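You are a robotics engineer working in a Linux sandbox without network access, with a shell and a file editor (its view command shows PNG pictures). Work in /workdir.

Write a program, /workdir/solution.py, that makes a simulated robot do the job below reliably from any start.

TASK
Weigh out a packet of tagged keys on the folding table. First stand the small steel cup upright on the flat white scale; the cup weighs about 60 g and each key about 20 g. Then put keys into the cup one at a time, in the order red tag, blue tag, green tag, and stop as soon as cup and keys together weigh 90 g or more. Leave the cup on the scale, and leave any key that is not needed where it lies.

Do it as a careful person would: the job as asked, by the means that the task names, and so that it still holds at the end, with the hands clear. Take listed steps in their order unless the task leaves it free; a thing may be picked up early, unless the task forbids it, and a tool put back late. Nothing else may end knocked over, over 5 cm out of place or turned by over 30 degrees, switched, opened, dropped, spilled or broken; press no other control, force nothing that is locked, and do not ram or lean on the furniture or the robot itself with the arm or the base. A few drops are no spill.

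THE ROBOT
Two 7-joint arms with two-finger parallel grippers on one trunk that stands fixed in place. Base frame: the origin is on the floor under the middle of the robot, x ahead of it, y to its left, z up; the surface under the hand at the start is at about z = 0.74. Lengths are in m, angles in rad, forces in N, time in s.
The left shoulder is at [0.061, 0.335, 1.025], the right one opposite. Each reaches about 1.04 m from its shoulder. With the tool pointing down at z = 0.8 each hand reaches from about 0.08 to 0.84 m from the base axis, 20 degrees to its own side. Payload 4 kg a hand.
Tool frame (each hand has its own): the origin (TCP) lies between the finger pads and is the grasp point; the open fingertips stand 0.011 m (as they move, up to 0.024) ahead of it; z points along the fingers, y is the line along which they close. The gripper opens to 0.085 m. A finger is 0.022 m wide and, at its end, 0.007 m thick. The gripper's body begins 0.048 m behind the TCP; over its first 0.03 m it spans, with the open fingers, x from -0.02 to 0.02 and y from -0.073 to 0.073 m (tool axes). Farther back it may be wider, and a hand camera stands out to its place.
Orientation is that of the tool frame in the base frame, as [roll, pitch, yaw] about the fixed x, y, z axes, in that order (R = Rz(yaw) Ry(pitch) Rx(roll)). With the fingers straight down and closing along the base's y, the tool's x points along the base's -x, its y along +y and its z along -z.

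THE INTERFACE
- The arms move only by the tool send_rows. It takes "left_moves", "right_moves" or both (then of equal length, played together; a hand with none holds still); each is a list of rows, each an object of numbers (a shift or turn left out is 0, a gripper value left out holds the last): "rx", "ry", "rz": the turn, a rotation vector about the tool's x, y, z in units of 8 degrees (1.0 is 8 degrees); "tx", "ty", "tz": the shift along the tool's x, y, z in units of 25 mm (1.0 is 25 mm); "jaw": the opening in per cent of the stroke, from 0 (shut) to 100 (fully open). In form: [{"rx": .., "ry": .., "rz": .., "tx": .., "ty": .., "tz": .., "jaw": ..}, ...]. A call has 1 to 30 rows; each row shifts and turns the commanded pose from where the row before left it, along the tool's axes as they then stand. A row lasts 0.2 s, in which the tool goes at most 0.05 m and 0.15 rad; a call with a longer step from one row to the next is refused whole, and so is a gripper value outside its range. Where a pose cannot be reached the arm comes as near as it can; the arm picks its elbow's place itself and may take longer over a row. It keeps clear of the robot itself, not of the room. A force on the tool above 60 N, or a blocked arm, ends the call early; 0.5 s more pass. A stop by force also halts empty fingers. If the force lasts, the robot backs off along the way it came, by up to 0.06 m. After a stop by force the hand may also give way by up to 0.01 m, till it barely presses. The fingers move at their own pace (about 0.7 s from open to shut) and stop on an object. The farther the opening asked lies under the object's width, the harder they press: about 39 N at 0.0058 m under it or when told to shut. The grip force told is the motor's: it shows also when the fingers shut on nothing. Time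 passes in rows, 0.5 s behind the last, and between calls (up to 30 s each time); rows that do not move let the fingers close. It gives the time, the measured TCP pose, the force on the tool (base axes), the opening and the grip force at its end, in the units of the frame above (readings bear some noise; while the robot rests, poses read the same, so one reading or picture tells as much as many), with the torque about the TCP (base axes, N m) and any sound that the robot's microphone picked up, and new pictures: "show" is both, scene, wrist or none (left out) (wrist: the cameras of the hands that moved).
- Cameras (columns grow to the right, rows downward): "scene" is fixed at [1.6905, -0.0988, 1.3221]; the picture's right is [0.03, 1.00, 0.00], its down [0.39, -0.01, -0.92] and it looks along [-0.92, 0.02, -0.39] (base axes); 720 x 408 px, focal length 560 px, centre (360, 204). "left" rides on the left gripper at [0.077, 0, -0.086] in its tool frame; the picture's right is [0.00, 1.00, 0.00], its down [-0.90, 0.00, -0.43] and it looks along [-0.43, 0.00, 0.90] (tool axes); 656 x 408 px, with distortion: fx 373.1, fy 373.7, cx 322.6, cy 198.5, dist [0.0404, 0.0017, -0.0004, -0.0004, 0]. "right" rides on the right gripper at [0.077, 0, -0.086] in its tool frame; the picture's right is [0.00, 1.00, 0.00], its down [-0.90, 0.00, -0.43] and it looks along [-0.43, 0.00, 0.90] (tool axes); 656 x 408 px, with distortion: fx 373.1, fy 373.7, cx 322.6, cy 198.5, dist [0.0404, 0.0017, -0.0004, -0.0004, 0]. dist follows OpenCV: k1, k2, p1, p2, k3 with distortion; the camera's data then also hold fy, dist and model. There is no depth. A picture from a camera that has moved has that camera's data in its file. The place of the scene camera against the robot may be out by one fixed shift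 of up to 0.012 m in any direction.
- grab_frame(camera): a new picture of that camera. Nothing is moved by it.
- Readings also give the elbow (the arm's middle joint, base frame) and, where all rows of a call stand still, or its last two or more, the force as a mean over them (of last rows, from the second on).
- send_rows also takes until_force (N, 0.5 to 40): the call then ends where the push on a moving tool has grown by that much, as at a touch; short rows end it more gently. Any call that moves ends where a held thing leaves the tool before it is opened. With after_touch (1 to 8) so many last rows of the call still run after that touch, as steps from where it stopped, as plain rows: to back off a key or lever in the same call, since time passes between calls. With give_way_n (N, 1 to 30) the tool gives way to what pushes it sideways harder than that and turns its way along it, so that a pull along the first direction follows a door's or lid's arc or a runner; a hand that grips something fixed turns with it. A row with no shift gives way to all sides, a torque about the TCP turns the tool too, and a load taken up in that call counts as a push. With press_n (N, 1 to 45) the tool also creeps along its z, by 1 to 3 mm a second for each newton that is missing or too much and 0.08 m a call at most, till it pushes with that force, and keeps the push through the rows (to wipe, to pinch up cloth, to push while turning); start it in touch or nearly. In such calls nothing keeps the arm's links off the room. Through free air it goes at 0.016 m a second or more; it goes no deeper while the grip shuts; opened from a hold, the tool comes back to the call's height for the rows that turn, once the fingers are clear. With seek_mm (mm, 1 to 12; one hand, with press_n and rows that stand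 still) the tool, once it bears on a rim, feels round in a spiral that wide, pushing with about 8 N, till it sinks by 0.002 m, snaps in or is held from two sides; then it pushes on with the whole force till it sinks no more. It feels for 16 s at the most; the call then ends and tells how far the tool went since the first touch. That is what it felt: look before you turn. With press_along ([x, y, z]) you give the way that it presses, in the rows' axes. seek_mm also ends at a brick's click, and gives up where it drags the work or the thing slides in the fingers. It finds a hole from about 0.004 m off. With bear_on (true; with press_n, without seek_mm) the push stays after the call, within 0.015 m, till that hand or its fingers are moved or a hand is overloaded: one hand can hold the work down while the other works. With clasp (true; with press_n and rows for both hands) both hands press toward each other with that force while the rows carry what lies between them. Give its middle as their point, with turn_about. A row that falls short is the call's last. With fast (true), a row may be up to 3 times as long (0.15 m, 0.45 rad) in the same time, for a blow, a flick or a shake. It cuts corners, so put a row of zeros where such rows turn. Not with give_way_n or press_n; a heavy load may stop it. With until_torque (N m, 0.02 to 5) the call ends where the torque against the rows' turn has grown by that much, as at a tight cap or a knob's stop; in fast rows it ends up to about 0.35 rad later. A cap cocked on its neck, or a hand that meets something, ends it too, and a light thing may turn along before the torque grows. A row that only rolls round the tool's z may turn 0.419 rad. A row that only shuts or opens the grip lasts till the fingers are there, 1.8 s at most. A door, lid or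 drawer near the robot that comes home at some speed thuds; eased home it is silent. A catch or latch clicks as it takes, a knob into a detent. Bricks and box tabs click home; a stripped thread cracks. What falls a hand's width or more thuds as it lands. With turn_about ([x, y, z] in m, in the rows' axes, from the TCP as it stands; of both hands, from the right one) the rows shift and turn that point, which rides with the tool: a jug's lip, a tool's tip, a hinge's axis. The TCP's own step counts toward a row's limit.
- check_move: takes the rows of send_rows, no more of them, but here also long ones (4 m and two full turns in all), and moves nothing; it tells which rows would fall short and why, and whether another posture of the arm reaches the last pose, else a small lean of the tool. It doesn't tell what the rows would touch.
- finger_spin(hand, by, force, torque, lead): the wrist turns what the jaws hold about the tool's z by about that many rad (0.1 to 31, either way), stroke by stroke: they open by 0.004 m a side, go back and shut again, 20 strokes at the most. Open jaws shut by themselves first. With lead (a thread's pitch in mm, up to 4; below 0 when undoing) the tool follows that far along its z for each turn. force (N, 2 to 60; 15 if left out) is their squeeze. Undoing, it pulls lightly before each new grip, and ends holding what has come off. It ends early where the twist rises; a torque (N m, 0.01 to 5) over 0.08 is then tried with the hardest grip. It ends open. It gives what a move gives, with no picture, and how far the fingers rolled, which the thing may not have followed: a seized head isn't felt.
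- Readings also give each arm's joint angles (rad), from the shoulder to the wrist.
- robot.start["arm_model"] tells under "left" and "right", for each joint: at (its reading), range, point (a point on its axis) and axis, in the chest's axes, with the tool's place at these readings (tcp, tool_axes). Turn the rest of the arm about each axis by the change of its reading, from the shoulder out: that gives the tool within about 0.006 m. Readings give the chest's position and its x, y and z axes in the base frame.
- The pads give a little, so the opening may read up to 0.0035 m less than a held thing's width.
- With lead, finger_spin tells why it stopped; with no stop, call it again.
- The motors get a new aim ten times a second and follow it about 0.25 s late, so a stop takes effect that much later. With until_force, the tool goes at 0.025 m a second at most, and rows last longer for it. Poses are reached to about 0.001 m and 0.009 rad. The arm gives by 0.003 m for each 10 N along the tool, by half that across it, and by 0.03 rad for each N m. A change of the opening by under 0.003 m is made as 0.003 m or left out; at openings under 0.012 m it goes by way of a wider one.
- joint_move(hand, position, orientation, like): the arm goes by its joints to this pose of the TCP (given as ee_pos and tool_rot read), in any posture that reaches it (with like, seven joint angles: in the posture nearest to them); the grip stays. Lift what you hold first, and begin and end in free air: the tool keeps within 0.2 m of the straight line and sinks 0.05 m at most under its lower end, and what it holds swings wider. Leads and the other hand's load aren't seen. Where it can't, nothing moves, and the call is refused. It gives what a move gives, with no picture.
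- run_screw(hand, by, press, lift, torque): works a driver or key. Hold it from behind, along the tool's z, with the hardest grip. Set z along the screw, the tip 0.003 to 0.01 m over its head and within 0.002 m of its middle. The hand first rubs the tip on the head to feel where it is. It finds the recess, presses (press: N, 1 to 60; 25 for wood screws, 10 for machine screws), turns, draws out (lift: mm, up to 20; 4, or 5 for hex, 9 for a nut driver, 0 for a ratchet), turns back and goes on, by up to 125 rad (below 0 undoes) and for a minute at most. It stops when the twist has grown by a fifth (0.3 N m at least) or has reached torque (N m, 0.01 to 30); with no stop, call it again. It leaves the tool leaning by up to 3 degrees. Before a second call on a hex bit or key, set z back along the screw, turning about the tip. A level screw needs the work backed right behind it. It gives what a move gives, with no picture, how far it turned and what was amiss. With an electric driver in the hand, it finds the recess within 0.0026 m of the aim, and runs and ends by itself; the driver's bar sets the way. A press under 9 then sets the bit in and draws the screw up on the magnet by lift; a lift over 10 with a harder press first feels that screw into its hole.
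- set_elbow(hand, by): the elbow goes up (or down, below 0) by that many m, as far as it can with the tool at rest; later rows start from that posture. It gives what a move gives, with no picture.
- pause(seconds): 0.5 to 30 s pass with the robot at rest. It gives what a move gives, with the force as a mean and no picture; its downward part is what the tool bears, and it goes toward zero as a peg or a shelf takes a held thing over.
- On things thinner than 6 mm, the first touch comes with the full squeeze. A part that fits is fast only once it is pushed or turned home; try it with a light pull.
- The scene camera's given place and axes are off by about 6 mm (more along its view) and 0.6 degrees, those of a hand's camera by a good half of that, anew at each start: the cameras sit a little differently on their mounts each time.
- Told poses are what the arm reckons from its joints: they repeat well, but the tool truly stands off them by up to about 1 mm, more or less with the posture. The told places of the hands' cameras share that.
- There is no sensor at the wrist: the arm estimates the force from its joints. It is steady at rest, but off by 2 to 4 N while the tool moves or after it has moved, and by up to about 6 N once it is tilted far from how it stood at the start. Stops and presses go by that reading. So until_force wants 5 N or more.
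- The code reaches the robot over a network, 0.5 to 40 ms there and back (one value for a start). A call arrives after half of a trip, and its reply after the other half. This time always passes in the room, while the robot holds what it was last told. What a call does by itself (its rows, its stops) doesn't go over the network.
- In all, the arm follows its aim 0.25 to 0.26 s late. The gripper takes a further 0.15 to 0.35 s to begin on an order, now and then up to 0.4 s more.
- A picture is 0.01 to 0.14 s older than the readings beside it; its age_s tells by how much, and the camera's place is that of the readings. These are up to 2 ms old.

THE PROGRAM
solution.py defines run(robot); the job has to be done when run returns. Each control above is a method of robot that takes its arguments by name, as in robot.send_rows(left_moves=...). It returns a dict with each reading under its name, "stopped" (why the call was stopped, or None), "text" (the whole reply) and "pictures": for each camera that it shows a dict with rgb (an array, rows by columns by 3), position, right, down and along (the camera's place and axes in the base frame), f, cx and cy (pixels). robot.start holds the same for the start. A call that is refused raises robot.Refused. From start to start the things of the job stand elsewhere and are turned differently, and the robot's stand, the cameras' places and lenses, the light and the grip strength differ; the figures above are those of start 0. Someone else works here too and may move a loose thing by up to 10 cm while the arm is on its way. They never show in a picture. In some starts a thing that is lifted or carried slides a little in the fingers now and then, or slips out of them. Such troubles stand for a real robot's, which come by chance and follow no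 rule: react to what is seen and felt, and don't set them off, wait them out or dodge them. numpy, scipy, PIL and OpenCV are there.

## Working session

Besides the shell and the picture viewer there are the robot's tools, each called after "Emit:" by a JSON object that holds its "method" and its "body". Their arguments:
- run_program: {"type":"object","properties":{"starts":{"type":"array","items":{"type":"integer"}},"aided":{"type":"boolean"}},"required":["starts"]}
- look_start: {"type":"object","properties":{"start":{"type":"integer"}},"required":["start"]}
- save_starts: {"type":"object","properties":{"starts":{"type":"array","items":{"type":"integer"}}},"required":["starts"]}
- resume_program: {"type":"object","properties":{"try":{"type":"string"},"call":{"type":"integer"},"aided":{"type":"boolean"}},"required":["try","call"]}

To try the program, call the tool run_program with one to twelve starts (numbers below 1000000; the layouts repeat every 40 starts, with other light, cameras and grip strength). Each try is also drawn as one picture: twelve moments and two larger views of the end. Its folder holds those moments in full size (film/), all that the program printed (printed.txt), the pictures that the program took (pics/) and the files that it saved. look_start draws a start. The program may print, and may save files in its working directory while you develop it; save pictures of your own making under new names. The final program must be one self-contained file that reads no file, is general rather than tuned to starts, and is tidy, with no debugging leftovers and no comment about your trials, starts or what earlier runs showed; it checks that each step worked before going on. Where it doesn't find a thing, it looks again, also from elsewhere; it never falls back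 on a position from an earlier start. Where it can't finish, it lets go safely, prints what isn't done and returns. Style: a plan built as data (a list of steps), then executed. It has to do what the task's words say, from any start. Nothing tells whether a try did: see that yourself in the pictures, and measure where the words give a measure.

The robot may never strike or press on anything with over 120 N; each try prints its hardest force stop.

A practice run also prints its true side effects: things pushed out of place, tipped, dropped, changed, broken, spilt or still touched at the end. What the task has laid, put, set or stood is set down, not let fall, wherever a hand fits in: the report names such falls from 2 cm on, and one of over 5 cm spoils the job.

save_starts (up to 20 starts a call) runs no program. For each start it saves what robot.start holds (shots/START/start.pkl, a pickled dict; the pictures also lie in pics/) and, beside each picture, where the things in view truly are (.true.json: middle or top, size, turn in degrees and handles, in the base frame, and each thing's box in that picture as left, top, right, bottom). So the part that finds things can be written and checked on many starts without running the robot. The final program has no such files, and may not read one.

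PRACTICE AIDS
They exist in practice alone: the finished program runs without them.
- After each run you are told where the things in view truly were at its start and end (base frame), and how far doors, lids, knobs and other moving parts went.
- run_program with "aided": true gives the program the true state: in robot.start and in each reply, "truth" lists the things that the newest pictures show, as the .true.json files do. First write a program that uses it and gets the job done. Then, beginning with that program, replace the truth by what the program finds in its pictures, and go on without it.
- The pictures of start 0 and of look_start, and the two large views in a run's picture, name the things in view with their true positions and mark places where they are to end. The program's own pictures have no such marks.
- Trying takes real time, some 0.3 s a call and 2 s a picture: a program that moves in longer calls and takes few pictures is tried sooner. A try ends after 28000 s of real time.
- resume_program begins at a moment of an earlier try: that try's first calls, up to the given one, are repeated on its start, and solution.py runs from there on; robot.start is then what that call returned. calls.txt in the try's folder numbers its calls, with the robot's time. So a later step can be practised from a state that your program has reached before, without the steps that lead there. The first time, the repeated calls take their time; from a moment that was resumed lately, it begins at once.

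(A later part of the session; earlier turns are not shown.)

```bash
        if self.active not in (None, hand):
            self.active.travel(self.active.rest)
        self.active = hand
        return hand

    def view_from(self, target, distance, turned=0, tilts=(33, 42, 52, 62)):
        """A picture of the target from above, by the hand at work if it can get there."""
        hands = sorted(self.hands, key=lambda hand: hand is not self.active)
        for hand, tilt, more in itertools.product(hands[:1] if hands[0].load else hands, tilts, (0, -25, 25)):
            pose = hand.facing(target, distance, hand.outward(target) + deg(turned + more), deg(tilt))
            if hand.clearance([pose], hand.body(FULL_GAP))[0] > 0.02:
                self.use(hand).travel(pose)
                if not hand.load:
                    hand.set_gap(FULL_GAP)
                return hand.look()
        raise Trouble("no hand can look there")

    def search(self, name):
        """Pictures of the place where a thing was lost, and then of all the table round the scale."""
        spots = [self.lost_at.get(name, self.room.scale.p), *self.room.scale.at(SEARCH_SPOTS)]
        for turned, spot in itertools.product((0, -25), spots):
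            with suppress(Trouble):
                yield self.view_from(np.append(spot[:2], TABLE), 0.32, turned)

    def note_keys(self, views):
        """Take down the keys that lie in these pictures; returns their colours."""
        room = self.room
        keys = {colour: find_key(views, colour, room.support) for colour in KEY_ORDER if colour not in room.packed}
        keys = {colour: key for colour, key in keys.items() if key is not None}
        room.keys.update(keys)
        self.first_seen = keys | self.first_seen
        return list(keys)

    def lose(self, name, spot):
        self.lost_at[name] = spot
        self.room.keys.pop(name, None)
        if name == "cup":
            self.room.cup = None

    def unfold(self):
        """Turn the hands, high above the table, so that their cameras face away from the robot."""
        for hand in self.hands:
            hand.run_to([hand.pose.raised(max(1.13 - hand.pose.p[2], 0))])
        self.left.take_posture(self.left.rest)
        self.use(self.right).take_posture(Pose(np.array(SURVEY_STATIONS[0]), attitude(0, deg(25))))
        self.unfolded = True

    def survey(self):
        """Find the scale, the keys and the cup, and map what else stands on the table."""
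        room, hand, views, surface = self.room, self.use(self.right), [], []
        for station, way in zip(SURVEY_STATIONS, itertools.cycle((0.04, -0.04))):
            for aside in (-way, 0, way):
                hand.travel(Pose(np.add(station, (0, aside, 0)), attitude(0, deg(25))))
                views.append(hand.look())
            surface.append(stereo_points(*views[-3:]))
        middle = np.append(np.mean(SURVEY_STATIONS, 0)[:2] + 0.08, TABLE)
        room.scale = find_scale(views, middle, 0.8) or find_scale([self.view_from(middle, 0.5)], middle, 0.9)
        if room.scale is None:
            raise Trouble("it is not in view")
        room.cup = find_cup(views, middle, 0.8, room.support)
        self.surface = np.vstack(surface)
        room.set_clutter(self.surface)
        self.note_keys(views)

    def seek_cup(self):
        room = self.room
        for view in self.search("cup"):
            room.cup = find_cup([view], view.on_level(view.K[:2, 2], TABLE), 0.5, room.support)
            if room.cup is not None:
                return
        raise Trouble("it is not in view")

    def seek_key(self, colour):
        if not any(colour in self.note_keys([view]) for view in self.search(colour)):
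            raise Trouble("it is not in view")

    def take_cup(self):
        """Close in on the cup, looking at it on the way, and grip it."""
        room, grip = self.room, plan_cup(self.hands)
        hand, frame = self.use(grip.hand), grip.frame
        hand.tried.append(frame.times(grip.hold))
        hand.travel(frame.times(grip.hold).backed(0.08))
        hand.set_gap(FULL_GAP)
        for back, tolerance in ((0.05, 0.015), (0.0, 0.006)):
            room.cup = find_cup([hand.look()], frame.p, 0.3, room.support)
            if room.cup is None or apart(room.cup.p, frame.p) > tolerance:
                self.lost_at["cup"] = frame.p
                raise Trouble("it is no longer where it was")
            frame = Pose(room.cup.p, frame.R)
            hand.run_to([frame.times(grip.hold).backed(back)], 0.01)
        view = hand.look()
        print("rim", outline_score([view], RIM_OUTLINE, fit_outline([view], RIM_OUTLINE, frame, (0.005, 0.005, 0.004))))
        self.lose("cup", frame.p)
        hand.grip(Load("cup", grip.hold, frame), 0.06, 0.078)
        hand.run_to([hand.pose.raised(0.03)], 0.01)
        return hand

    def set_down(self, hand, frame):
        """Lower the load into this frame until it touches, let go and draw back."""
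        name, place = hand.load.name, frame.times(hand.load.hold)
        hand.travel(place.raised(0.025), 0.018)
        if not hand.feel(place.raised(-0.015), force=5):
            raise Trouble("nothing was felt under it")
        hand.let_go()
        if name == "cup":
            self.room.cup = frame
            hand.run_to([hand.pose.backed(0.075)], 0.01)
        else:
            self.room.keys[name] = frame
            hand.run_to([hand.pose.raised(0.04)], 0.01)

    def stand_cup(self):
        hand = self.take_cup()
        self.weighed = False
        self.set_down(hand, cup_on_spot(hand, hand.load.hold, self.room.pan))

    def weigh(self):
        """Look at the scale: whether the cup stands on it, whether the last key is in it, and what it shows."""
        room, readings = self.room, []
        self.lost_at["cup"] = room.pan
        for turned in (0, 25, -25):
            view = self.view_from(room.scale.at((-0.02, 0, 0.03)), 0.25, turned)
            room.scale = find_scale([view], room.scale.p, 0.45) or room.scale
            cup = find_cup([view], room.pan, 0.25, room.support)
            if cup is None:
                continue
            room.cup = cup
            leans = {colour: lean for colour in KEY_ORDER if (lean := tag_in_cup(view, cup, colour)) is not None}
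            arrived = self.offered in leans and self.offered not in room.packed
            expected = self.grams + KEY_GRAMS * arrived
            readings.append(read_display(view, room.scale))
            if readings[-1] is not None and (abs(readings[-1] - expected) <= 10 or readings[-1] in readings[:-1]):
                grams = readings[-1]
                break
            grams = expected
        if not readings:
            room.cup = None
        if not room.cup_on_pan():
            return
        if grams < self.grams - KEY_GRAMS / 2:
            room.packed, self.grams = leans, grams
        elif arrived and grams > self.grams + KEY_GRAMS / 4:
            room.packed[self.offered], self.grams = leans[self.offered], grams
        elif self.offered is None:
            self.grams = grams
        self.weighed = True
        self.note_keys([view])
        print(f"The cup with {len(room.packed)} keys weighs {self.grams} g.")

    def take_key(self, colour):
        """Hover over the key until the best grip stays the same, then pinch its tag and lift it."""
        room, hand = self.room, None
        for _ in range(4):
            grip = plan_key(self.hands, colour)
            grasp = grip.frame.times(grip.hold)
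            if hand is grip.hand and hand.pose.miss(grasp.raised(HOVER)) < 0.035:
                break
            hand = self.use(grip.hand)
            try:
                hand.travel(grasp.raised(HOVER))
            except Trouble:
                hand.tried.append(grasp)
                raise
            hand.set_gap(grip.gap)
            if colour not in self.note_keys([hand.look()]):
                hand.tried.append(grasp)
                self.lose(colour, grasp.p)
                raise Trouble("it is no longer where it was")
        else:
            raise Trouble("no grip on it could be settled")
        key = room.keys[colour]
        hand.tried.append(grasp)
        hand.set_gap(grip.gap)
        hand.travel(grasp.raised(0.024), 0.01)
        self.lose(colour, key.p)
        if not shows_tag(hand.look(), key, colour):
            raise Trouble("it is no longer where it was")
        sunk = fingertip(TAG_SIZE[1]) - fingertip(grip.gap)
        if hand.feel(grasp.raised(-0.012 - sunk)):
            hand.follow([hand.pose.raised(0.0008 + sunk)])
        hand.grip(Load(colour, grip.hold, grip.frame), 0.022, 0.032)
        self.offered, self.weighed = colour, False
        away = unit((key.p - room.scale.p) * [1, 1, 0]) * 0.015 * (room.over_scale(key.p, 0.03) > room.over_scale(key.p))
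        inward = (room.scale.at((-0.2, 0, 0)) - key.p) * [0.2, 0.2, 0]
        hand.run_to([hand.pose.shifted(away).raised(0.001), hand.pose.shifted(away).raised(0.03)], 0.01)
        return hand

    def relay_key(self, hand):
        """Lay the held key where one has lain before, so that it can be gripped anew."""
        options = []
        for key, turned in itertools.product(self.first_seen.values(), range(0, 360, 20)):
            frame = key.turned(deg(turned))
            pose = frame.times(hand.load.hold)
            space = min(hand.clearance([pose, pose.raised(0.04)], hand.body(0.056), ("table",)).min(), 0.025)
            if space > 0.004 and abs(hand.swing_and_roll(pose)[1]) < deg(150):
                options.append((10 * space - key.p[0] - 0.1 * apart(frame.at((TIP_AT, 0, 0)), self.room.pan), frame))
        if not options:
            raise Trouble("there is no room to lay it down")
        self.set_down(hand, best(options)[1])

    def add_key(self, colour):
        room, hand = self.room, self.take_key(colour)
        if plan_release(hand, hand.load.hold) is None:
            return self.relay_key(hand)
        view = self.view_from(room.cup.p - 0.03 * heading(hand.outward(room.cup.p)), 0.25, tilts=(50, 58, 42))
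        cup = find_cup([view], room.cup.p, 0.3, room.support)
        if cup is None or not room.over_scale(cup.p):
            raise Trouble("the cup is no longer on the scale")
        room.cup = cup
        told = hand.pose.times(hand.load.hold.inverse())
        seen = fit_outline([view], HELD_KEY_OUTLINE, told, (0.012, 0, 0.005), (0, 20, 0), steps=21, stiffness=0.01)
        print("held", told.local(seen.at((TIP_AT, 0, 0))) - (TIP_AT, 0, 0), shows_tag(view, seen, colour))
        if np.linalg.norm(seen.at((TIP_AT, 0, 0)) - told.at((TIP_AT, 0, 0))) > 0.007:
            hand.load = hand.load._replace(hold=seen.inverse().times(hand.pose))
        release = plan_release(hand, hand.load.hold) if shows_tag(view, seen, colour) else None
        if release is None:
            raise Trouble("it has shifted in the fingers")
        _, entry, release = release
        hand.travel(entry, 0.012)
        hand.run_to([release.shifted((entry.p - release.p) * 0.35)], 0.012)
        hand.feel(release)
        hand.let_go()
        self.lost_at[colour] = room.pan
        hand.run_to([hand.pose.backed(0.02), hand.pose.backed(0.04).raised(0.04)], 0.01)

    def key_settled(self, colour):
        return colour in self.room.packed or self.grams >= TARGET_GRAMS

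    def key_located(self, colour):
        return colour in self.room.keys or self.key_settled(colour)

    def recover(self):
        """Put back what the hand at work still holds, and lift it clear."""
        hand = self.active
        if hand is None:
            return
        hand.send([{}] * 3)
        if hand.load and hand.gap > 0.01:
            with suppress(Trouble):
                self.set_down(hand, hand.load.origin)
        if hand.load:
            self.lose(hand.load.name, hand.pose.p)
            if hand.gap > 0.01:
                with suppress(Trouble):
                    hand.feel(hand.pose.raised(TABLE - hand.pose.p[2]), force=5)
                hand.let_go()
            hand.load = None
        hand.follow([hand.pose.raised(np.clip(TABLE + 0.16 - hand.pose.p[2], 0, 0.075))])

    def withdraw(self):
        self.use(None)


# ---------------------------------------------------------------- the plan

# `done` checks the step; `patience` is how often its action may go wrong.
Step = namedtuple("Step", "name action done patience")


def build_plan(job):
    room = job.room
    plan = [Step("raise the arms", job.unfold, lambda: job.unfolded, 2),
            Step("find the scale", job.survey, lambda: room.scale is not None, 2),
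            Step("find the cup", job.seek_cup, lambda: room.cup is not None, 2),
            Step("stand the cup on the scale", job.stand_cup, room.cup_on_pan, 8),
            Step("read the scale", job.weigh, lambda: job.weighed, 4)]
    for colour in KEY_ORDER:
        plan += [Step(f"find the {colour} key, if it is needed",
                      partial(job.seek_key, colour), partial(job.key_located, colour), 2),
                 Step(f"put the {colour} key in the cup, if it is needed",
                      partial(job.add_key, colour), partial(job.key_settled, colour), 8)]
    return plan + [Step("draw the hands back", job.withdraw, lambda: job.active is None, 3)]


def run(robot):
    """Always work on the first step whose check fails, so that anything undone on the way is done again."""
    job, setbacks = Job(robot), Counter()
    plan = build_plan(job)
    for _ in range(80):
        step = next((step for step in plan if not step.done()), None)
        if step is None:
            return
        if setbacks[step.name] >= step.patience:
            break
        try:
            step.action()
        except (Trouble, robot.Refused) as trouble:
            print(f"Setback in '{step.name}': {trouble}")
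            setbacks[step.name] += 1
            with suppress(Trouble, robot.Refused):
                job.recover()
    with suppress(Trouble, robot.Refused):
        job.withdraw()
    print("Not done:", "; ".join(step.name for step in plan if not step.done()))
EOF
sed -i 's/^from functools/from contextlib import suppress\nfrom functools/' src/a_head.py
cat > dev/debug.py <<'EOF'


# dev logging
np.set_printoptions(precision=4, suppress=True, linewidth=200)
LOG = open("log.txt", "w")
def _log(*a):
    print(*a, file=LOG, flush=True)
def _wrap(cls, name, show):
    old = getattr(cls, name)
    def new(self, *a, **k):
        try:
            out = old(self, *a, **k)
        except Exception as e:
            _log("   ", name, "raised", e); raise
        _log("   ", name, show(self, a, out))
        return out
    setattr(cls, name, new)
def _state(h):
    return f"{h.side} t={h.readings['time']:.1f} p={h.pose.p} z={h.pose.R[:,2].round(2)} gap={h.gap:.4f} elbow={np.round(h.reading('elbow'),2)} q={np.round(h.reading('joint angles'),2)}"
_wrap(Hand, "run_to", lambda h, a, o: f"{_state(h)} miss={h.pose.miss(a[0][-1]):.4f}")
_wrap(Hand, "feel", lambda h, a, o: f"{o} {_state(h)} left={h.pose.p - a[0].p}")
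_wrap(Hand, "grip", lambda h, a, o: _state(h))
_wrap(Hand, "look", lambda h, a, o: f"{h.side} t={h.readings['time']:.1f}")
for _n in ("survey", "seek_cup", "seek_key", "take_cup", "stand_cup", "weigh", "take_key", "relay_key", "add_key", "recover"):
    _wrap(Job, _n, lambda j, a, o: f"DONE scale={j.room.scale.p} cup={j.room.cup and j.room.cup.p} keys={ {c: (k.p.round(4), round(math.degrees(k.yaw))) for c, k in j.room.keys.items()} } packed={j.room.packed}")
_pk, _pc = plan_key, plan_cup
def _show(g):
    p = g.frame.times(g.hold); _log("plan", g.hand.side, round(g.merit, 2), p.p, "hold", g.hold.p, g.hold.R[:, 2], "az", round(math.degrees(bearing(p.R[:, 2]))), "gap", g.gap, "roll", round(math.degrees(g.hand.swing_and_roll(p)[1]))); return g
def plan_key(*a): return _show(_pk(*a))
def plan_cup(*a): return _show(_pc(*a))
EOF
cat > dev/build.sh <<'EOF'
cd /workdir; cat src/a_head.py src/b_see.py src/c_move.py src/d_job.py > solution.py
for f in "$@"; do cat dev/$f.py >> solution.py; done
python3 -m py_compile solution.py
EOF
cat > dev/off.py <<'EOF'
exec(open('/workdir/dev/lib.py').read()); exec(open('/workdir/src/c_move.py').read()); exec(open('/workdir/src/d_job.py').read())
class Fake:
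    def __init__(s,n): s.start=pickle.load(open(f'/workdir/shots/{n%40}/start.pkl','rb'))
def job_from(run,n,count=9):
    job=Job(Fake(n)); fs=sorted(glob.glob(run+'/pics/*_right.png'))[1:1+count]; views=[V(f) for f in fs]; r=job.room
    r.scale=find_scale(views,(0.72,-0.12),0.8); r.cup=find_cup(views,(0.72,-0.12),0.8,r.support)
    job.surface=np.vstack([stereo_points(*views[i:i+3]) for i in range(0,count,3)]); r.set_clutter(job.surface)
    job.note_keys(views); job.views=views
    return job
def hmap(room,zoom=6):
    P=room.clutter.data; H=np.zeros((100,130))
    i=np.rint((1.15-P[:,0])/0.008).astype(int); j=np.rint((0.36-P[:,1])/0.008).astype(int); k=(i>=0)&(i<100)&(j>=0)&(j<130)
    np.maximum.at(H,(i[k],j[k]),P[k,2])
    im=cv2.applyColorMap(np.clip((H-0.74)/0.30*255,0,255).astype(np.uint8),cv2.COLORMAP_TURBO); im[H==0]=0
    return cv2.resize(im,None,fx=zoom,fy=zoom,interpolation=0)
EOF
cat > dev/t13.py <<'EOF'
exec(open('dev/off.py').read())
ims=[]
for n in range(1,13):
    t=time.time(); job=job_from(f'runs/007_start{n}',n,6); room=job.room; t1=time.time()
    ims.append(hmap(room,3)); g=plan_cup(job.hands); out=[n,g.hand.side,round(math.degrees(g.frame.yaw)),round(math.degrees(math.acos(-g.hold.R[2,2]))),round(g.merit,2),round(t1-t,1),round(time.time()-t1,1)]
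    room.cup=Pose.level(*(room.pan+UP*CUP_HEIGHT))
    for c in KEY_ORDER:
        t=time.time(); g=plan_key(job.hands,c); r=plan_release(g.hand,g.hold); out+=[c,g.hand.side,round(g.merit,2),r and round(r[0],2),round(time.time()-t,1)]
        room.packed[c]=bearing(r[2].R[:,2]); del room.keys[c]
    print(*out)
cv2.imwrite('view/a.png',np.vstack([np.hstack(ims[i:i+4]) for i in (0,4,8)]))
EOF
sh dev/build.sh debug; python3 dev/t13.py
```

```text
1 right -40 30 -1.05 6.9 0.2 red right -1.13 -0.8 0.5 blue left -0.13 -1.62 1.3 green left -0.13 -2.43 2.4
2 right -40 30 -0.96 6.1 0.1 red left -0.38 -0.8 0.6 blue left -0.13 -2.0 1.2 green left -0.13 -2.43 2.3
3 right -50 30 -1.12 7.2 0.2 red right -1.13 -0.8 0.5 blue left -0.13 -1.62 1.1 green left -0.13 -2.43 2.6
4 right -40 40 -1.18 6.9 0.1 red left -0.13 -0.8 0.5 blue left -0.13 -2.0 1.1 green left -0.13 -2.43 2.0
5 right -50 40 -1.06 7.7 0.1 red left -0.83 -0.8 0.6 blue left -1.38 -2.0 0.9 green left -0.13 -2.43 2.4
6 right -40 30 -0.95 6.8 0.2 red left -0.13 -0.8 0.7 blue left -0.53 -2.0 0.9 green left -0.13 -2.43 2.3
7 right -40 40 -0.96 8.4 0.1 red left -1.2 -0.8 0.8 blue left -1.2 -2.0 1.2 green left -0.53 -2.43 2.2
8 right -40 30 -0.95 7.5 0.1 red left -2.47 -1.92 3.2 blue left -1.2 -2.0 0.7 green left -0.13 -2.43 1.7
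9 right -40 30 -0.94 7.0 0.2 red right -1.13 -0.8 0.7 blue left -1.2 -1.62 1.1 green left -0.13 -2.43 2.5
10 right -50 30 -1.12 7.8 0.1 red left -1.89 -0.8 0.5 blue left -2.45 -2.0 1.3 green left -0.13 -2.43 2.2
11 left -40 50 -0.99 7.4 0.2 red right -1.13 -0.8 0.5 blue left -0.13 -1.62 1.0 green left -0.13 -2.43 2.3
12 right -40 40 -0.97 7.0 0.1 red left -0.43 -0.8 0.5 blue left -0.67 -2.0 1.0 green left -0.53 -2.43 2.2
```

View /workdir/view/a.png

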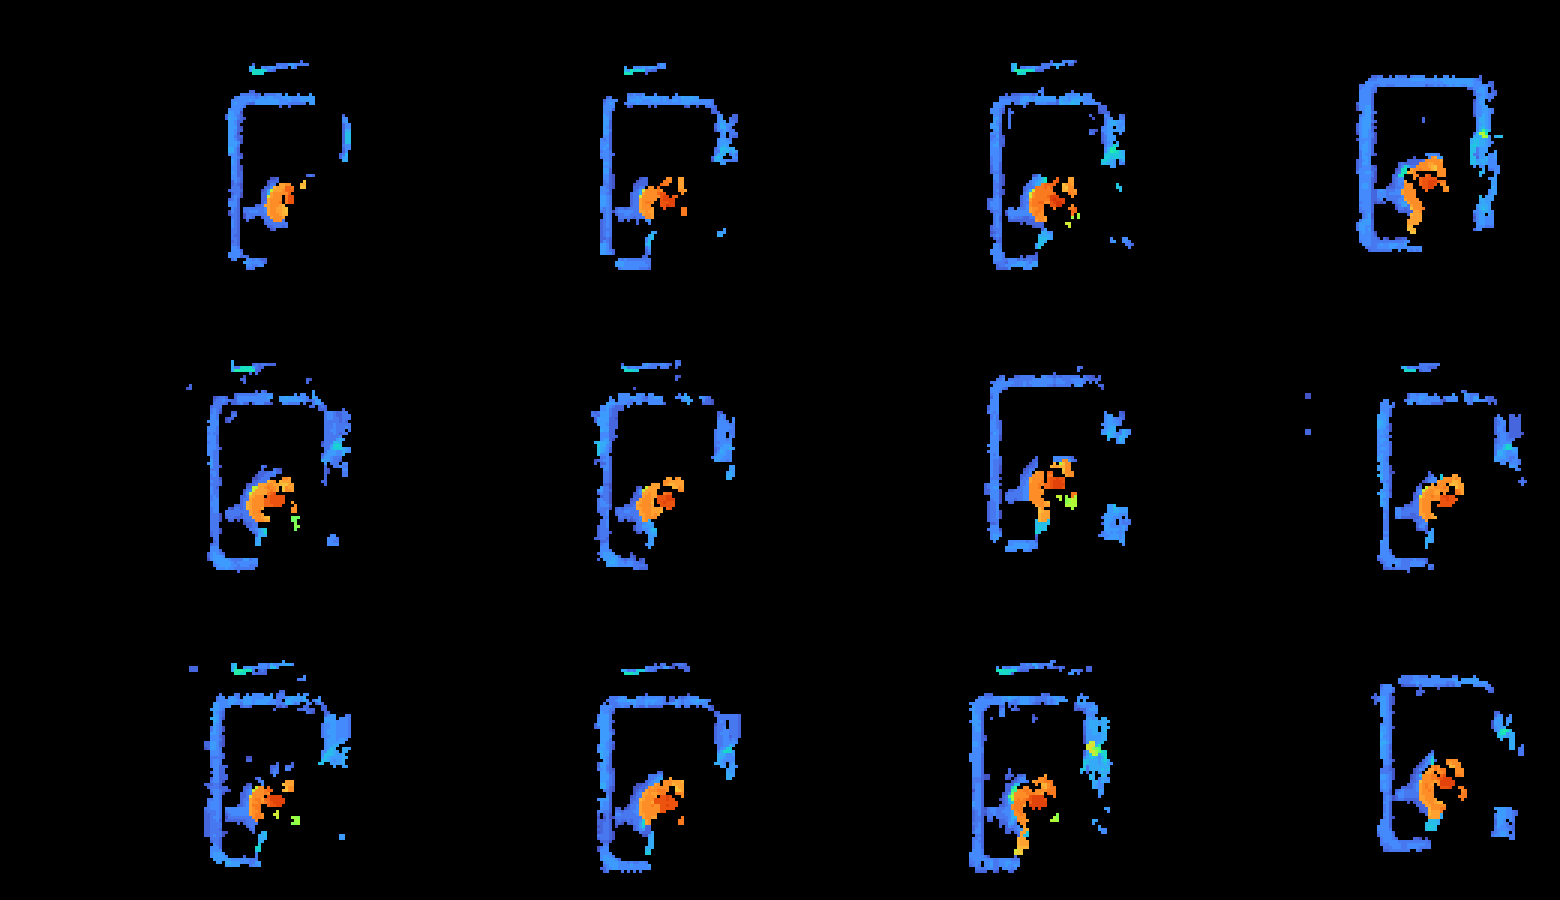

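```bash
cd /workdir && wc -l src/*.py && cat dev/build.sh && cat dev/debug.py && cat src/a_head.py src/b_see.py
```

```text
  138 src/a_head.py
  312 src/b_see.py
  306 src/c_move.py
  419 src/d_job.py
 1175 total
cd /workdir; cat src/a_head.py src/b_see.py src/c_move.py src/d_job.py > solution.py
for f in "$@"; do cat dev/$f.py >> solution.py; done
python3 -m py_compile solution.py


# dev logging
np.set_printoptions(precision=4, suppress=True, linewidth=200)
LOG = open("log.txt", "w")
def _log(*a):
    print(*a, file=LOG, flush=True)
def _wrap(cls, name, show):
    old = getattr(cls, name)
    def new(self, *a, **k):
        try:
            out = old(self, *a, **k)
        except Exception as e:
            _log("   ", name, "raised", e); raise
        _log("   ", name, show(self, a, out))
        return out
    setattr(cls, name, new)
def _state(h):
    return f"{h.side} t={h.readings['time']:.1f} p={h.pose.p} z={h.pose.R[:,2].round(2)} gap={h.gap:.4f} elbow={np.round(h.reading('elbow'),2)} q={np.round(h.reading('joint angles'),2)}"
_wrap(Hand, "run_to", lambda h, a, o: f"{_state(h)} miss={h.pose.miss(a[0][-1]):.4f}")
_wrap(Hand, "feel", lambda h, a, o: f"{o} {_state(h)} left={h.pose.p - a[0].p}")
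_wrap(Hand, "grip", lambda h, a, o: _state(h))
_wrap(Hand, "look", lambda h, a, o: f"{h.side} t={h.readings['time']:.1f}")
for _n in ("survey", "seek_cup", "seek_key", "take_cup", "stand_cup", "weigh", "take_key", "relay_key", "add_key", "recover"):
    _wrap(Job, _n, lambda j, a, o: f"DONE scale={j.room.scale.p} cup={j.room.cup and j.room.cup.p} keys={ {c: (k.p.round(4), round(math.degrees(k.yaw))) for c, k in j.room.keys.items()} } packed={j.room.packed}")
_pk, _pc = plan_key, plan_cup
def _show(g):
    p = g.frame.times(g.hold); _log("plan", g.hand.side, round(g.merit, 2), p.p, "hold", g.hold.p, g.hold.R[:, 2], "az", round(math.degrees(bearing(p.R[:, 2]))), "gap", g.gap, "roll", round(math.degrees(g.hand.swing_and_roll(p)[1]))); return g
def plan_key(*a): return _show(_pk(*a))
def plan_cup(*a): return _show(_pc(*a))
"""Weigh out tagged keys: stand the steel cup on the scale, then add keys until it shows 90 g.

Everything is found with the hand cameras.  Lengths are in m, angles in rad, poses in the base frame.
"""
import itertools
import math
from collections import Counter, namedtuple
from contextlib import suppress
from functools import cache, partial

import cv2
import numpy as np
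from scipy.spatial import cKDTree
from scipy.spatial.transform import Rotation

TARGET_GRAMS, CUP_GRAMS, KEY_GRAMS = 90, 60, 20
KEY_ORDER = ("red", "blue", "green")
TAG_HUES = {"red": (-25, 14), "blue": (188, 235), "green": (100, 165)}

# Shapes of the things.  The cup's frame lies in the middle of its rim, with z out of the mouth;
# a key's frame lies under the middle of its tag, with x toward the tip.
TABLE = 0.74
CUP_HEIGHT, CUP_FLOOR, RIM_RADIUS, FOOT_RADIUS = 0.078, 0.004, 0.037, 0.027
SCALE_SIZE, SCALE_CORNER, PAN_SHIFT = (0.22, 0.17, 0.018), 0.02, 0.018
DISPLAY_AT, DISPLAY_SIZE = (-0.085, 0.0), (0.024, 0.06)
TARE_AT, TARE_RADIUS = (-0.085, -0.055), 0.009
TAG_SIZE, BOW_AT, BOW_RADIUS, TIP_AT, BLADE_WIDTH = (0.045, 0.028, 0.008), 0.0325, 0.012, 0.0795, 0.008

# Shape of the arms.
UPPER_ARM, FOREARM, WRIST_TO_TCP, FULL_GAP = 0.421, 0.314, 0.3095, 0.085

UP = np.array([0.0, 0.0, 1.0])
deg = math.radians


class Trouble(Exception):
    """A step did not work out and has to be tried again."""


# ---------------------------------------------------------------- geometry

def unit(v):
    return np.asarray(v, float) / np.linalg.norm(v)


def wrap(angle):
    return (angle + math.pi) % (2 * math.pi) - math.pi


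def heading(angle):
    return np.array([math.cos(angle), math.sin(angle), 0.0])


def bearing(v):
    return math.atan2(v[1], v[0])


def apart(a, b):
    """Level distance between two points."""
    return math.hypot(a[0] - b[0], a[1] - b[1])


def turn(vector):
    return cv2.Rodrigues(np.asarray(vector, float))[0]


def turn_vector(R):
    return Rotation.from_matrix(R).as_rotvec()


def attitude(azimuth, tilt):
    """Tool axes with the camera toward `azimuth` and the fingers tilted that way from straight down."""
    z = math.sin(tilt) * heading(azimuth) - math.cos(tilt) * UP
    x = math.cos(tilt) * heading(azimuth) + math.sin(tilt) * UP
    return np.column_stack([x, np.cross(z, x), z])


class Pose(namedtuple("Pose", "p R")):
    """A frame: its origin p and its axes R."""

    @staticmethod
    def level(x, y, z, yaw=0.0):
        return Pose(np.array([x, y, z]), turn(UP * yaw))

    def at(self, points):
        return self.p + np.asarray(points, float) @ self.R.T

    def local(self, points):
        return (np.asarray(points, float) - self.p) @ self.R

    def times(self, other):
        return Pose(self.at(other.p), self.R @ other.R)

    def inverse(self):
        return Pose(-self.p @ self.R, self.R.T)

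    def shifted(self, by):
        return Pose(self.p + by, self.R)

    def raised(self, by):
        return self.shifted(UP * by)

    def turned(self, angle):
        return Pose(self.p, turn(UP * angle) @ self.R)

    def backed(self, by):
        return self.shifted(-by * self.R[:, 2])

    def miss(self, other):
        """The distance to another frame, with 0.1 m counted for each radian between them."""
        angle = math.acos(np.clip((np.sum(self.R * other.R) - 1) / 2, -1, 1))
        return np.linalg.norm(self.p - other.p) + 0.1 * angle

    @property
    def yaw(self):
        return bearing(self.R[:, 0])


def fingertip(gap):
    """How far the fingertips stand ahead of the TCP at this opening."""
    return float(np.interp(gap, [0.028, 0.045, 0.06, FULL_GAP], [0.024, 0.022, 0.019, 0.011]))


def best(options):
    """The option with the highest first entry, or None if there is none."""
    return max(options, key=lambda option: option[0], default=None)


def climb(score, spans, steps):
    """The parameters within +-spans that maximise score(rows of parameters), found on shrinking grids."""
    top, spans = np.zeros(len(spans)), np.array(spans, float)
    for count in (steps, 7, 5, 5):
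        ticks = [np.linspace(-span, span, count if span else 1) for span in spans]
        rows = top + np.stack(np.meshgrid(*ticks), -1).reshape(-1, len(spans))
        top, spans = rows[score(rows).argmax()], spans * 2.5 / (count - 1)
    return top


# ---------------------------------------------------------------- pictures

class View:
    """One picture with its camera.  Pixels that lie outside it or behind one of the hulls read as NaN."""

    def __init__(self, picture, mount_error=(0.0, 0.0, 0.0), hulls=()):
        self.K = np.array([[picture["f"], 0, picture["cx"]],
                           [0, picture.get("fy", picture["f"]), picture["cy"]], [0, 0, 1.0]])
        axes = np.column_stack([picture["right"], picture["down"], picture["along"]])
        self.R = Rotation.from_matrix(axes).as_matrix()
        self.p = np.array(picture["position"], float) + self.R @ mount_error
        raw, lens = np.ascontiguousarray(picture["rgb"], np.uint8), np.array(picture.get("dist", [0.0] * 5), float)
        self.rgb = cv2.undistort(raw, self.K, lens)
        self.free = cv2.undistort(np.full(raw.shape[:2], 255, np.uint8), self.K, lens)
        for corners in hulls:
            cv2.fillConvexPoly(self.free, cv2.convexHull(self.pixel(corners).astype(np.int32)), 0)
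        self.free = cv2.erode(self.free, np.ones((5, 5), np.uint8)) == 255
        smooth = cv2.GaussianBlur(self.rgb.astype(np.float32), (0, 0), 0.8)
        self.hsv = cv2.cvtColor(smooth / 255, cv2.COLOR_RGB2HSV)
        self.tone = np.log(smooth + 20)
        self.tone[~self.free] = self.hsv[~self.free] = np.nan

    def pixel(self, points):
        seen = (np.asarray(points) - self.p) @ (self.K @ self.R.T).T
        return seen[..., :2] / np.maximum(seen[..., 2:], 1e-3)

    def ray(self, pixels):
        pixels = np.asarray(pixels, float)
        return np.concatenate([pixels, np.ones_like(pixels[..., :1])], -1) @ (self.R @ np.linalg.inv(self.K)).T

    def on_level(self, pixels, z):
        ray = self.ray(pixels)
        return self.p + ray * (z - self.p[2]) / np.minimum(ray[..., 2:], -1e-3)

    def sample(self, points, image, blend=cv2.INTER_LINEAR):
        pixels = self.pixel(points).astype(np.float32)
        count = pixels.size // 2
        table = np.resize(pixels, (count // 1024 + 1, 1024, 2))
        values = cv2.remap(image, table, None, blend, borderValue=[np.nan] * 4)
        return values.reshape((-1,) + image.shape[2:])[:count].reshape(pixels.shape[:-1] + image.shape[2:])

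    def edge(self, points, normals):
        """Strength (0 to 1) of the picture's edges across these normals."""
        step = normals * 1.3 / self.K[0, 0] * np.linalg.norm(points - self.p, axis=-1, keepdims=True)
        jump = np.linalg.norm(self.sample(points + step, self.tone) - self.sample(points - step, self.tone), axis=-1)
        return jump / (jump + 0.25)


def raster(frame, length, width, cell):
    """Points of a level picture round a frame, with the frame's x at the top."""
    xs, ys = (np.linspace(size / 2, -size / 2, round(size / cell) + 1) for size in (length, width))
    return frame.at(np.stack(np.meshgrid(xs, ys, [0.0], indexing="ij"), -1)[:, :, 0])


# An outline is an array of rows [x, y, z, nx, ny, nz]: points on a thing's edges with their normals.

def arc(centre, radius, count, first=0.0, last=2 * math.pi, z=0.0):
    normals = np.array([heading(first + (last - first) * (i + 0.5) / count) for i in range(count)])
    return np.hstack([np.append(centre, z) + radius * normals, normals])


def stroke(start, end, normal, count):
    return np.hstack([np.linspace(start, end, count), np.tile(normal, (count, 1))])


def sides(centre, size, corner, spacing, z=0.0):
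    parts = []
    for axis, sign in itertools.product((0, 1), (1, -1)):
        normal, run = sign * np.eye(3)[axis], np.eye(3)[1 - axis] * (size[1 - axis] / 2 - corner)
        middle = np.append(centre, z) + normal * size[axis] / 2
        parts.append(stroke(middle - run, middle + run, normal, round(2 * run.sum() / spacing) + 1))
    return np.vstack(parts)


RIM_OUTLINE = arc((0, 0), RIM_RADIUS, 72)
SCALE_OUTLINE = np.vstack([sides((0, 0), SCALE_SIZE, SCALE_CORNER, 0.006),
                           sides(DISPLAY_AT, DISPLAY_SIZE, 0.002, 0.004), arc(TARE_AT, TARE_RADIUS, 20)])
TAG_OUTLINE = sides((0, 0), TAG_SIZE, 0.004, 0.003, z=TAG_SIZE[2] - 0.002)
BLADE_OUTLINE = np.vstack(
    [arc((BOW_AT, 0), BOW_RADIUS, 8, side * deg(30), side * deg(125), z=0.002) for side in (1, -1)]
    + [stroke((0.047, side * BLADE_WIDTH / 2, 0.002), (0.077, side * BLADE_WIDTH / 2, 0.002), (0, side, 0), 12)
       for side in (1, -1)])
KEY_OUTLINE = np.vstack([TAG_OUTLINE, BLADE_OUTLINE])
HELD_KEY_OUTLINE = np.vstack([BLADE_OUTLINE] + [
    stroke((x, -half, z), (x, half, z), (1, 0, 0), 12)
    for x, half, z in ((-0.0222, 0.009, 0.0012), (0.0222, 0.009, 0.0072), (TIP_AT, 0.0025, 0.0025))])
PAD_OUTLINE = np.vstack([part * [1, side, 1, 1, side, 1] for side in (1, -1) for part in (
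    stroke((-0.011, 0.0427, -0.024), (-0.011, 0.0427, 0.004), (0, 1, 0), 10),
    stroke((0.011, 0.0441, -0.025), (0.011, 0.0441, 0.006), (0, 1, 0), 10),
    stroke((0.011, 0.0495, -0.025), (0.011, 0.0495, 0.006), (0, 1, 0), 10),
    stroke((0.0102, 0.0435, 0.0095), (0.0102, 0.049, 0.0095), (0.7, 0, 0.7), 8),
    stroke((0.011, 0.044, -0.0265), (0.011, 0.049, -0.0265), (0.7, 0, 0.7), 8),
    stroke((0.009, 0.0425, -0.0265), (-0.009, 0.0425, -0.0265), (0, 1, 0), 6))])


def outline_score(views, outline, frame, nudges=np.zeros((1, 6))):
    """Mean edge strength of an outline in the frame, for each nudge [shift, turn]; hidden points count as faint."""
    axes = (frame.R @ Rotation.from_rotvec(nudges[:, 3:]).as_matrix()).transpose(0, 2, 1)
    points, normals = outline[:, :3] @ axes + frame.at(nudges[:, None, :3]), outline[:, 3:] @ axes
    return np.mean([np.nan_to_num(view.edge(points, normals), nan=0.2).mean(1) for view in views], 0)


def fit_outline(views, outline, frame, shift, spin=(0, 0, 0), steps=7, stiffness=0.0):
    """The frame, moved by at most `shift` and `spin` (degrees), in which the outline fits best."""
    spans = np.array([*shift, *np.radians(spin)])

    def score(nudges):
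        return outline_score(views, outline, frame, nudges) - stiffness * np.abs(nudges / (spans + 1e-9)).sum(1)

    nudge = climb(score, spans, steps)
    return frame.times(Pose(nudge[:3], turn(nudge[3:])))


def sweep_outline(views, outline, centre, span, yaws, cell):
    """(match, frame) for the level frame round `centre` in which the views' edges run most nearly along the outline."""
    points = raster(Pose.level(*centre), span, span, cell)
    field = np.zeros(points.shape[:2], np.complex64)
    witnesses = np.zeros(points.shape[:2], np.float32)
    for view in views:
        picture = view.sample(points, view.tone)
        slope = cv2.Sobel(picture, -1, 0, 1) + 1j * cv2.Sobel(picture, -1, 1, 0)
        lines = (slope ** 2).sum(2) * (1 / ((np.abs(slope) ** 2).sum(2) + 0.3))
        field += np.nan_to_num(lines)
        witnesses += ~np.isnan(lines)
    field /= np.maximum(witnesses, 1)
    half = math.ceil(np.linalg.norm(outline[:, :2], axis=1).max() / cell) + 1
    found = []
    for yaw in yaws:
        spots, normals = ((outline[:, i] + 1j * outline[:, i + 1]) * np.exp(1j * yaw) for i in (0, 3))
        kernel = np.zeros((2 * half + 1,) * 2, np.complex64)
        np.add.at(kernel, tuple(np.rint(half - part / cell).astype(int) for part in (spots.real, spots.imag)),
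                  normals ** 2 / len(outline))
        match = sum(cv2.filter2D(part(field).copy(), -1, part(kernel).copy(), borderType=cv2.BORDER_CONSTANT)
                    for part in (np.real, np.imag))
        found.append((float(match.max()), Pose.level(*points.reshape(-1, 3)[match.argmax()], yaw)))
    return best(found)


def measure_mount(view, tool):
    """How far a hand camera sits off its told place (in its own axes), judged by the open fingers."""
    points, normals = tool.at(PAD_OUTLINE[:, :3]), PAD_OUTLINE[:, 3:] @ tool.R.T

    def score(errors):
        return np.nan_to_num(view.edge(points - (errors @ view.R.T)[:, None], normals)).mean(1)

    return climb(score, (0.007, 0.007, 0.017), 25)


def share(views, points, test):
    """The part of the visible points whose hue, saturation and value pass the test."""
    colours = np.vstack([view.sample(points, view.hsv, cv2.INTER_NEAREST).reshape(-1, 3) for view in views])
    return test(*colours.T).sum() / max(np.isfinite(colours[:, 0]).sum(), 1)


def white(hue, saturation, value):
    return (saturation < 0.3) & (value > 0.3)


def steel(hue, saturation, value):
    return saturation < 0.42


def brass(hue, saturation, value):
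    return (hue > 36) & (hue < 75)


def tinted(colour, least):
    """The test for a tag's colour with at least this saturation."""
    low, high = TAG_HUES[colour]
    return lambda hue, saturation, value: ((hue - low) % 360 < high - low) & (saturation > least) & (value > 0.15)


def find_scale(views, around, span):
    """The frame in the middle of the scale's top (x points away from the display), or None."""
    match, scale = sweep_outline(views, SCALE_OUTLINE, (*around[:2], TABLE + SCALE_SIZE[2]), span,
                                 np.arange(0, 2 * math.pi, deg(3)), 0.003)
    scale = fit_outline(views, SCALE_OUTLINE, scale, (0.005, 0.005, 0), (0, 0, 3))
    return scale if match > 0.45 and share(views, scale.at(SCALE_OUTLINE[:, :3] * 0.85), white) > 0.5 else None


def find_cup(views, around, span, support):
    """The frame of the upright cup, or None.  support(point) is the height of the table or the scale there."""
    _, cup = best(sweep_outline(views, RIM_OUTLINE, (*around[:2], TABLE + CUP_HEIGHT + up), span, [0.0], 0.002)
                  for up in (0.004, 0.016))
    floor = support(cup.p)
    slack = 0.006 if floor == TABLE else 0.0  # it may stand on a tray
    match, cup = sweep_outline(views, RIM_OUTLINE, (*cup.p[:2], floor + CUP_HEIGHT + slack), 0.12, [0.0], 0.002)
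    cup = fit_outline(views, RIM_OUTLINE, cup, (0.005, 0.005, slack))
    return cup if match > 0.5 and share(views, cup.at(RIM_OUTLINE[:, :3] * 0.85), steel) > 0.2 else None


def patches(view, test, width):
    """The pixels of each patch that passes the test and is at least `width` pixels wide, largest patch first."""
    mask = test(*np.moveaxis(view.hsv, -1, 0)).astype(np.uint8)
    mask = cv2.morphologyEx(mask, cv2.MORPH_OPEN, cv2.getStructuringElement(cv2.MORPH_ELLIPSE, (width, width)))
    _, labels, stats, _ = cv2.connectedComponentsWithStats(mask)
    return [np.argwhere(labels == label)[:, ::-1] for label in 1 + np.argsort(-stats[1:, cv2.CC_STAT_AREA])[:12]]


def shows_tag(view, key, colour):
    return share([view], key.at(TAG_OUTLINE[:, :3] * 0.75), tinted(colour, 0.15)) > 0.6


def key_likeness(view, key, test):
    """How well the picture shows, in this frame, a key whose tag passes the test; 0 if it does not."""
    tag, blade = (outline_score([view], part, key)[0] for part in (TAG_OUTLINE, BLADE_OUTLINE))
    metal = share([view], key.at([(x, 0, 0.002) for x in np.linspace(0.028, 0.075, 16)]), brass)
    inside, outside = (share([view], key.at(TAG_OUTLINE[:, :3] + out * TAG_OUTLINE[:, 3:]), test)
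                       for out in (-0.004, 0.007))
    return (tag + blade + 0.3 * metal) * (tag > 0.3 and metal > 0.25 and inside > 0.85 and outside < 0.35)


def find_key(views, colour, support):
    """The frame of the lying key with this tag, or None.  support(point) is the height of what it lies on."""
    found = [(0.0, None)]
    for view, test in itertools.product(views, (tinted(colour, least) for least in (0.45, 0.3, 0.17))):
        for pixels in patches(view, test, 5):
            floor = support(view.on_level(pixels.mean(0), TABLE + SCALE_SIZE[2]))
            spots = view.on_level(pixels, floor + TAG_SIZE[2] - 0.002)[:, :2]
            centre, size, angle = cv2.minAreaRect(spots.astype(np.float32))
            if 0.02 < min(size) < 0.04 and 0.03 < max(size) < 0.058:
                keys = (Pose.level(*centre, floor, deg(angle + 90 * quarter)) for quarter in range(4))
                keys = (fit_outline([view], KEY_OUTLINE, key, (0.003, 0.003, 0), (0, 0, 7)) for key in keys)
                found += [(key_likeness(view, key, test), key) for key in keys]
    return best(found)[1]


def tag_in_cup(view, cup, colour):
    """The direction in which this tag leans in the cup, or None if it is not seen there."""
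    for pixels in patches(view, tinted(colour, 0.33), 17):
        spots = cup.local(view.on_level(pixels, cup.p[2]))
        if np.mean(np.linalg.norm(spots, axis=1) < RIM_RADIUS) > 0.4:
            return cup.yaw + bearing(spots.mean(0))
    return None


DIGIT_ROWS = """
..++#++... ....++.... ..++++.... ..+++++... .....++... .+++++++.. ..+++++... .++++++++. ..+++++... ..++#++...
.+#####+.. ..+###+... .######+.. .######+.. ....###+.. .#######+. .+#####+.. +########+ .#######+. .#######+.
+##++###+. .#####+... +###+###+. +##++###+. ...+###+.. +##++++... +###+###+. .+++++###+ +##+++##+. +###++##+.
+##...##+. .++.##+... +#+..+##+. +++..+##+. ..+####+.. +##+...... ###...+... .....+##+. +##...###. +##+..+##+
###...###. ....##+... .....+##+. .....+##+. ..+####+.. +##++++... ###+...... .....###.. +##+.+##+. +##+..+##+
###...###. ....##+... ....+###+. ...+###+.. .+##++#+.. +#######+. #######+.. ....+##+.. .#######.. +##+..###+
###...###. ....##+... ...+###+.. ..+####+.. +#++++#+.. +###++###+ ########+. ...+##+... .+#####+.. .########+
###...###. ....##+... ..+###+... ....+###+. +#+.+##+.. ......###+ ###..+##+. ...+##+... +##+++##+. .+#######+
###...###. ....##+... .+##+..... .....+###. #########+ ......+##+ ###...###. ...###.... ###...###+ .....++##+
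+##...##+. ....##+... +##+...... +#+..+###+ +########+ +++...###+ ###..+##+. ..+##+.... ###...###+ .++..+##+.
+##++###.. .+++###++. +####++++. +###+###+. ....++#+.. +#######+. +###+###+. ..+##+.... ###+++###. .###+###+.
.+#####+.. .########. +#######+. .+#####+.. .....+#+.. .+#####+.. .+#####+.. ..+##..... +#######+. .+#####+..
..++++.... .......... .......... ...+++.... .......... ...+++.... ..++++.... ...+...... ..+++++... ...+++....
"""
DIGITS = [np.array([[".+#".index(mark) / 2 for mark in row] for row in glyph], np.float32)
          for glyph in zip(*(line.split() for line in DIGIT_ROWS.strip().splitlines()))]


def read_display(view, scale):
    """The grams on the display, which reads like '60 g' in letters of even pitch, or None."""
    points = raster(scale.times(Pose.level(*DISPLAY_AT, 0)), 0.022, 0.057, 0.00025)
    grey = np.exp(view.sample(points, view.tone)).mean(2)
    dark, light = np.percentile(grey, [3, 80])
    if not light > 1.3 * dark:
        return None
    ink = np.clip((light - grey) / (light - dark), 0, 1).astype(np.float32)
    columns = np.flatnonzero((ink > 0.5).sum(0) > 2)
    width = columns[-1] - columns[0]
    count = 1 + int(width > 138) + int(width > 180)
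    pitch = 46.5 if count < 3 else 44.2
    ink, number = np.pad(ink, 20), 0
    for place in range(count):
        left = max(0, round(20 + columns[-1] - (1.5 + count - place) * pitch - 7))
        cell = ink[14:98, left:left + round(pitch) + 14]
        shapes = (cv2.resize(digit, (round(pitch * 1.03), round(pitch * 1.4))) for digit in DIGITS)
        scores = [cv2.matchTemplate(cell, shape, cv2.TM_CCOEFF_NORMED).max() for shape in shapes]
        if max(scores) < 0.7:
            return None
        number = 10 * number + int(np.argmax(scores))
    return number


def stereo_points(left, middle, right):
    """Rows [x, y, z, area] for the bits of surface on which three pictures, taken side by side, agree."""
    depths, reach = [], 112
    matcher = cv2.StereoSGBM_create(8, reach, 7, P1=400, P2=1600, disp12MaxDiff=1, uniquenessRatio=12,
                                    speckleWindowSize=100, speckleRange=1, mode=cv2.STEREO_SGBM_MODE_HH4)

    def detail(rgb):
        grey = np.log(cv2.cvtColor(rgb, cv2.COLOR_RGB2GRAY) + 20.0)
        return np.clip(128 + 150 * (cv2.GaussianBlur(grey, (0, 0), 0.8) - cv2.GaussianBlur(grey, (0, 0), 8)), 0, 255)

    for other in (left, right):
        base = (other.p - middle.p) @ middle.R[:, 0]
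        flip = slice(None, None, 1 if base > 0 else -1)
        align = middle.K @ middle.R.T @ other.R @ np.linalg.inv(other.K)
        pair = (middle.rgb, cv2.warpPerspective(other.rgb, align, other.rgb.shape[1::-1]))
        pair = [np.pad(detail(rgb)[:, flip], ((0, 0), (reach + 8, 0))).astype(np.uint8) for rgb in pair]
        shift = matcher.compute(*pair)[:, reach + 8:][:, flip] / 16
        depths.append(np.where(shift > 8, middle.K[0, 0] * abs(base) / np.maximum(shift, 1), np.nan))
    texture = cv2.blur(np.abs(cv2.Sobel(detail(middle.rgb), -1, 1, 0)), (5, 5))
    sure = middle.free & (texture > 4) & (np.abs(depths[0] - depths[1]) < 0.018)
    sure = cv2.morphologyEx(sure.astype(np.uint8), cv2.MORPH_OPEN, np.ones((3, 3), np.uint8)) > 0
    depth = np.mean(depths, 0)[sure][:, None]
    return np.hstack([middle.p + middle.ray(np.argwhere(sure)[:, ::-1]) * depth, (depth / middle.K[0, 0]) ** 2])


def finger_corners(tool, gap):
    """Corners of two hulls that cover the fingers in the hand's own picture."""
    half, tip = gap / 2, fingertip(gap) + 0.001
    corners = np.array([(0.012, half - 0.001, tip), (-0.012, half - 0.001, tip), (0.012, half + 0.011, tip),
                        (-0.012, half - 0.001, -0.05), (0.02, half + 0.05, -0.035), (0.02, half, -0.05)])
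    return [tool.at(corners * [1, side, 1]) for side in (1, -1)]
```

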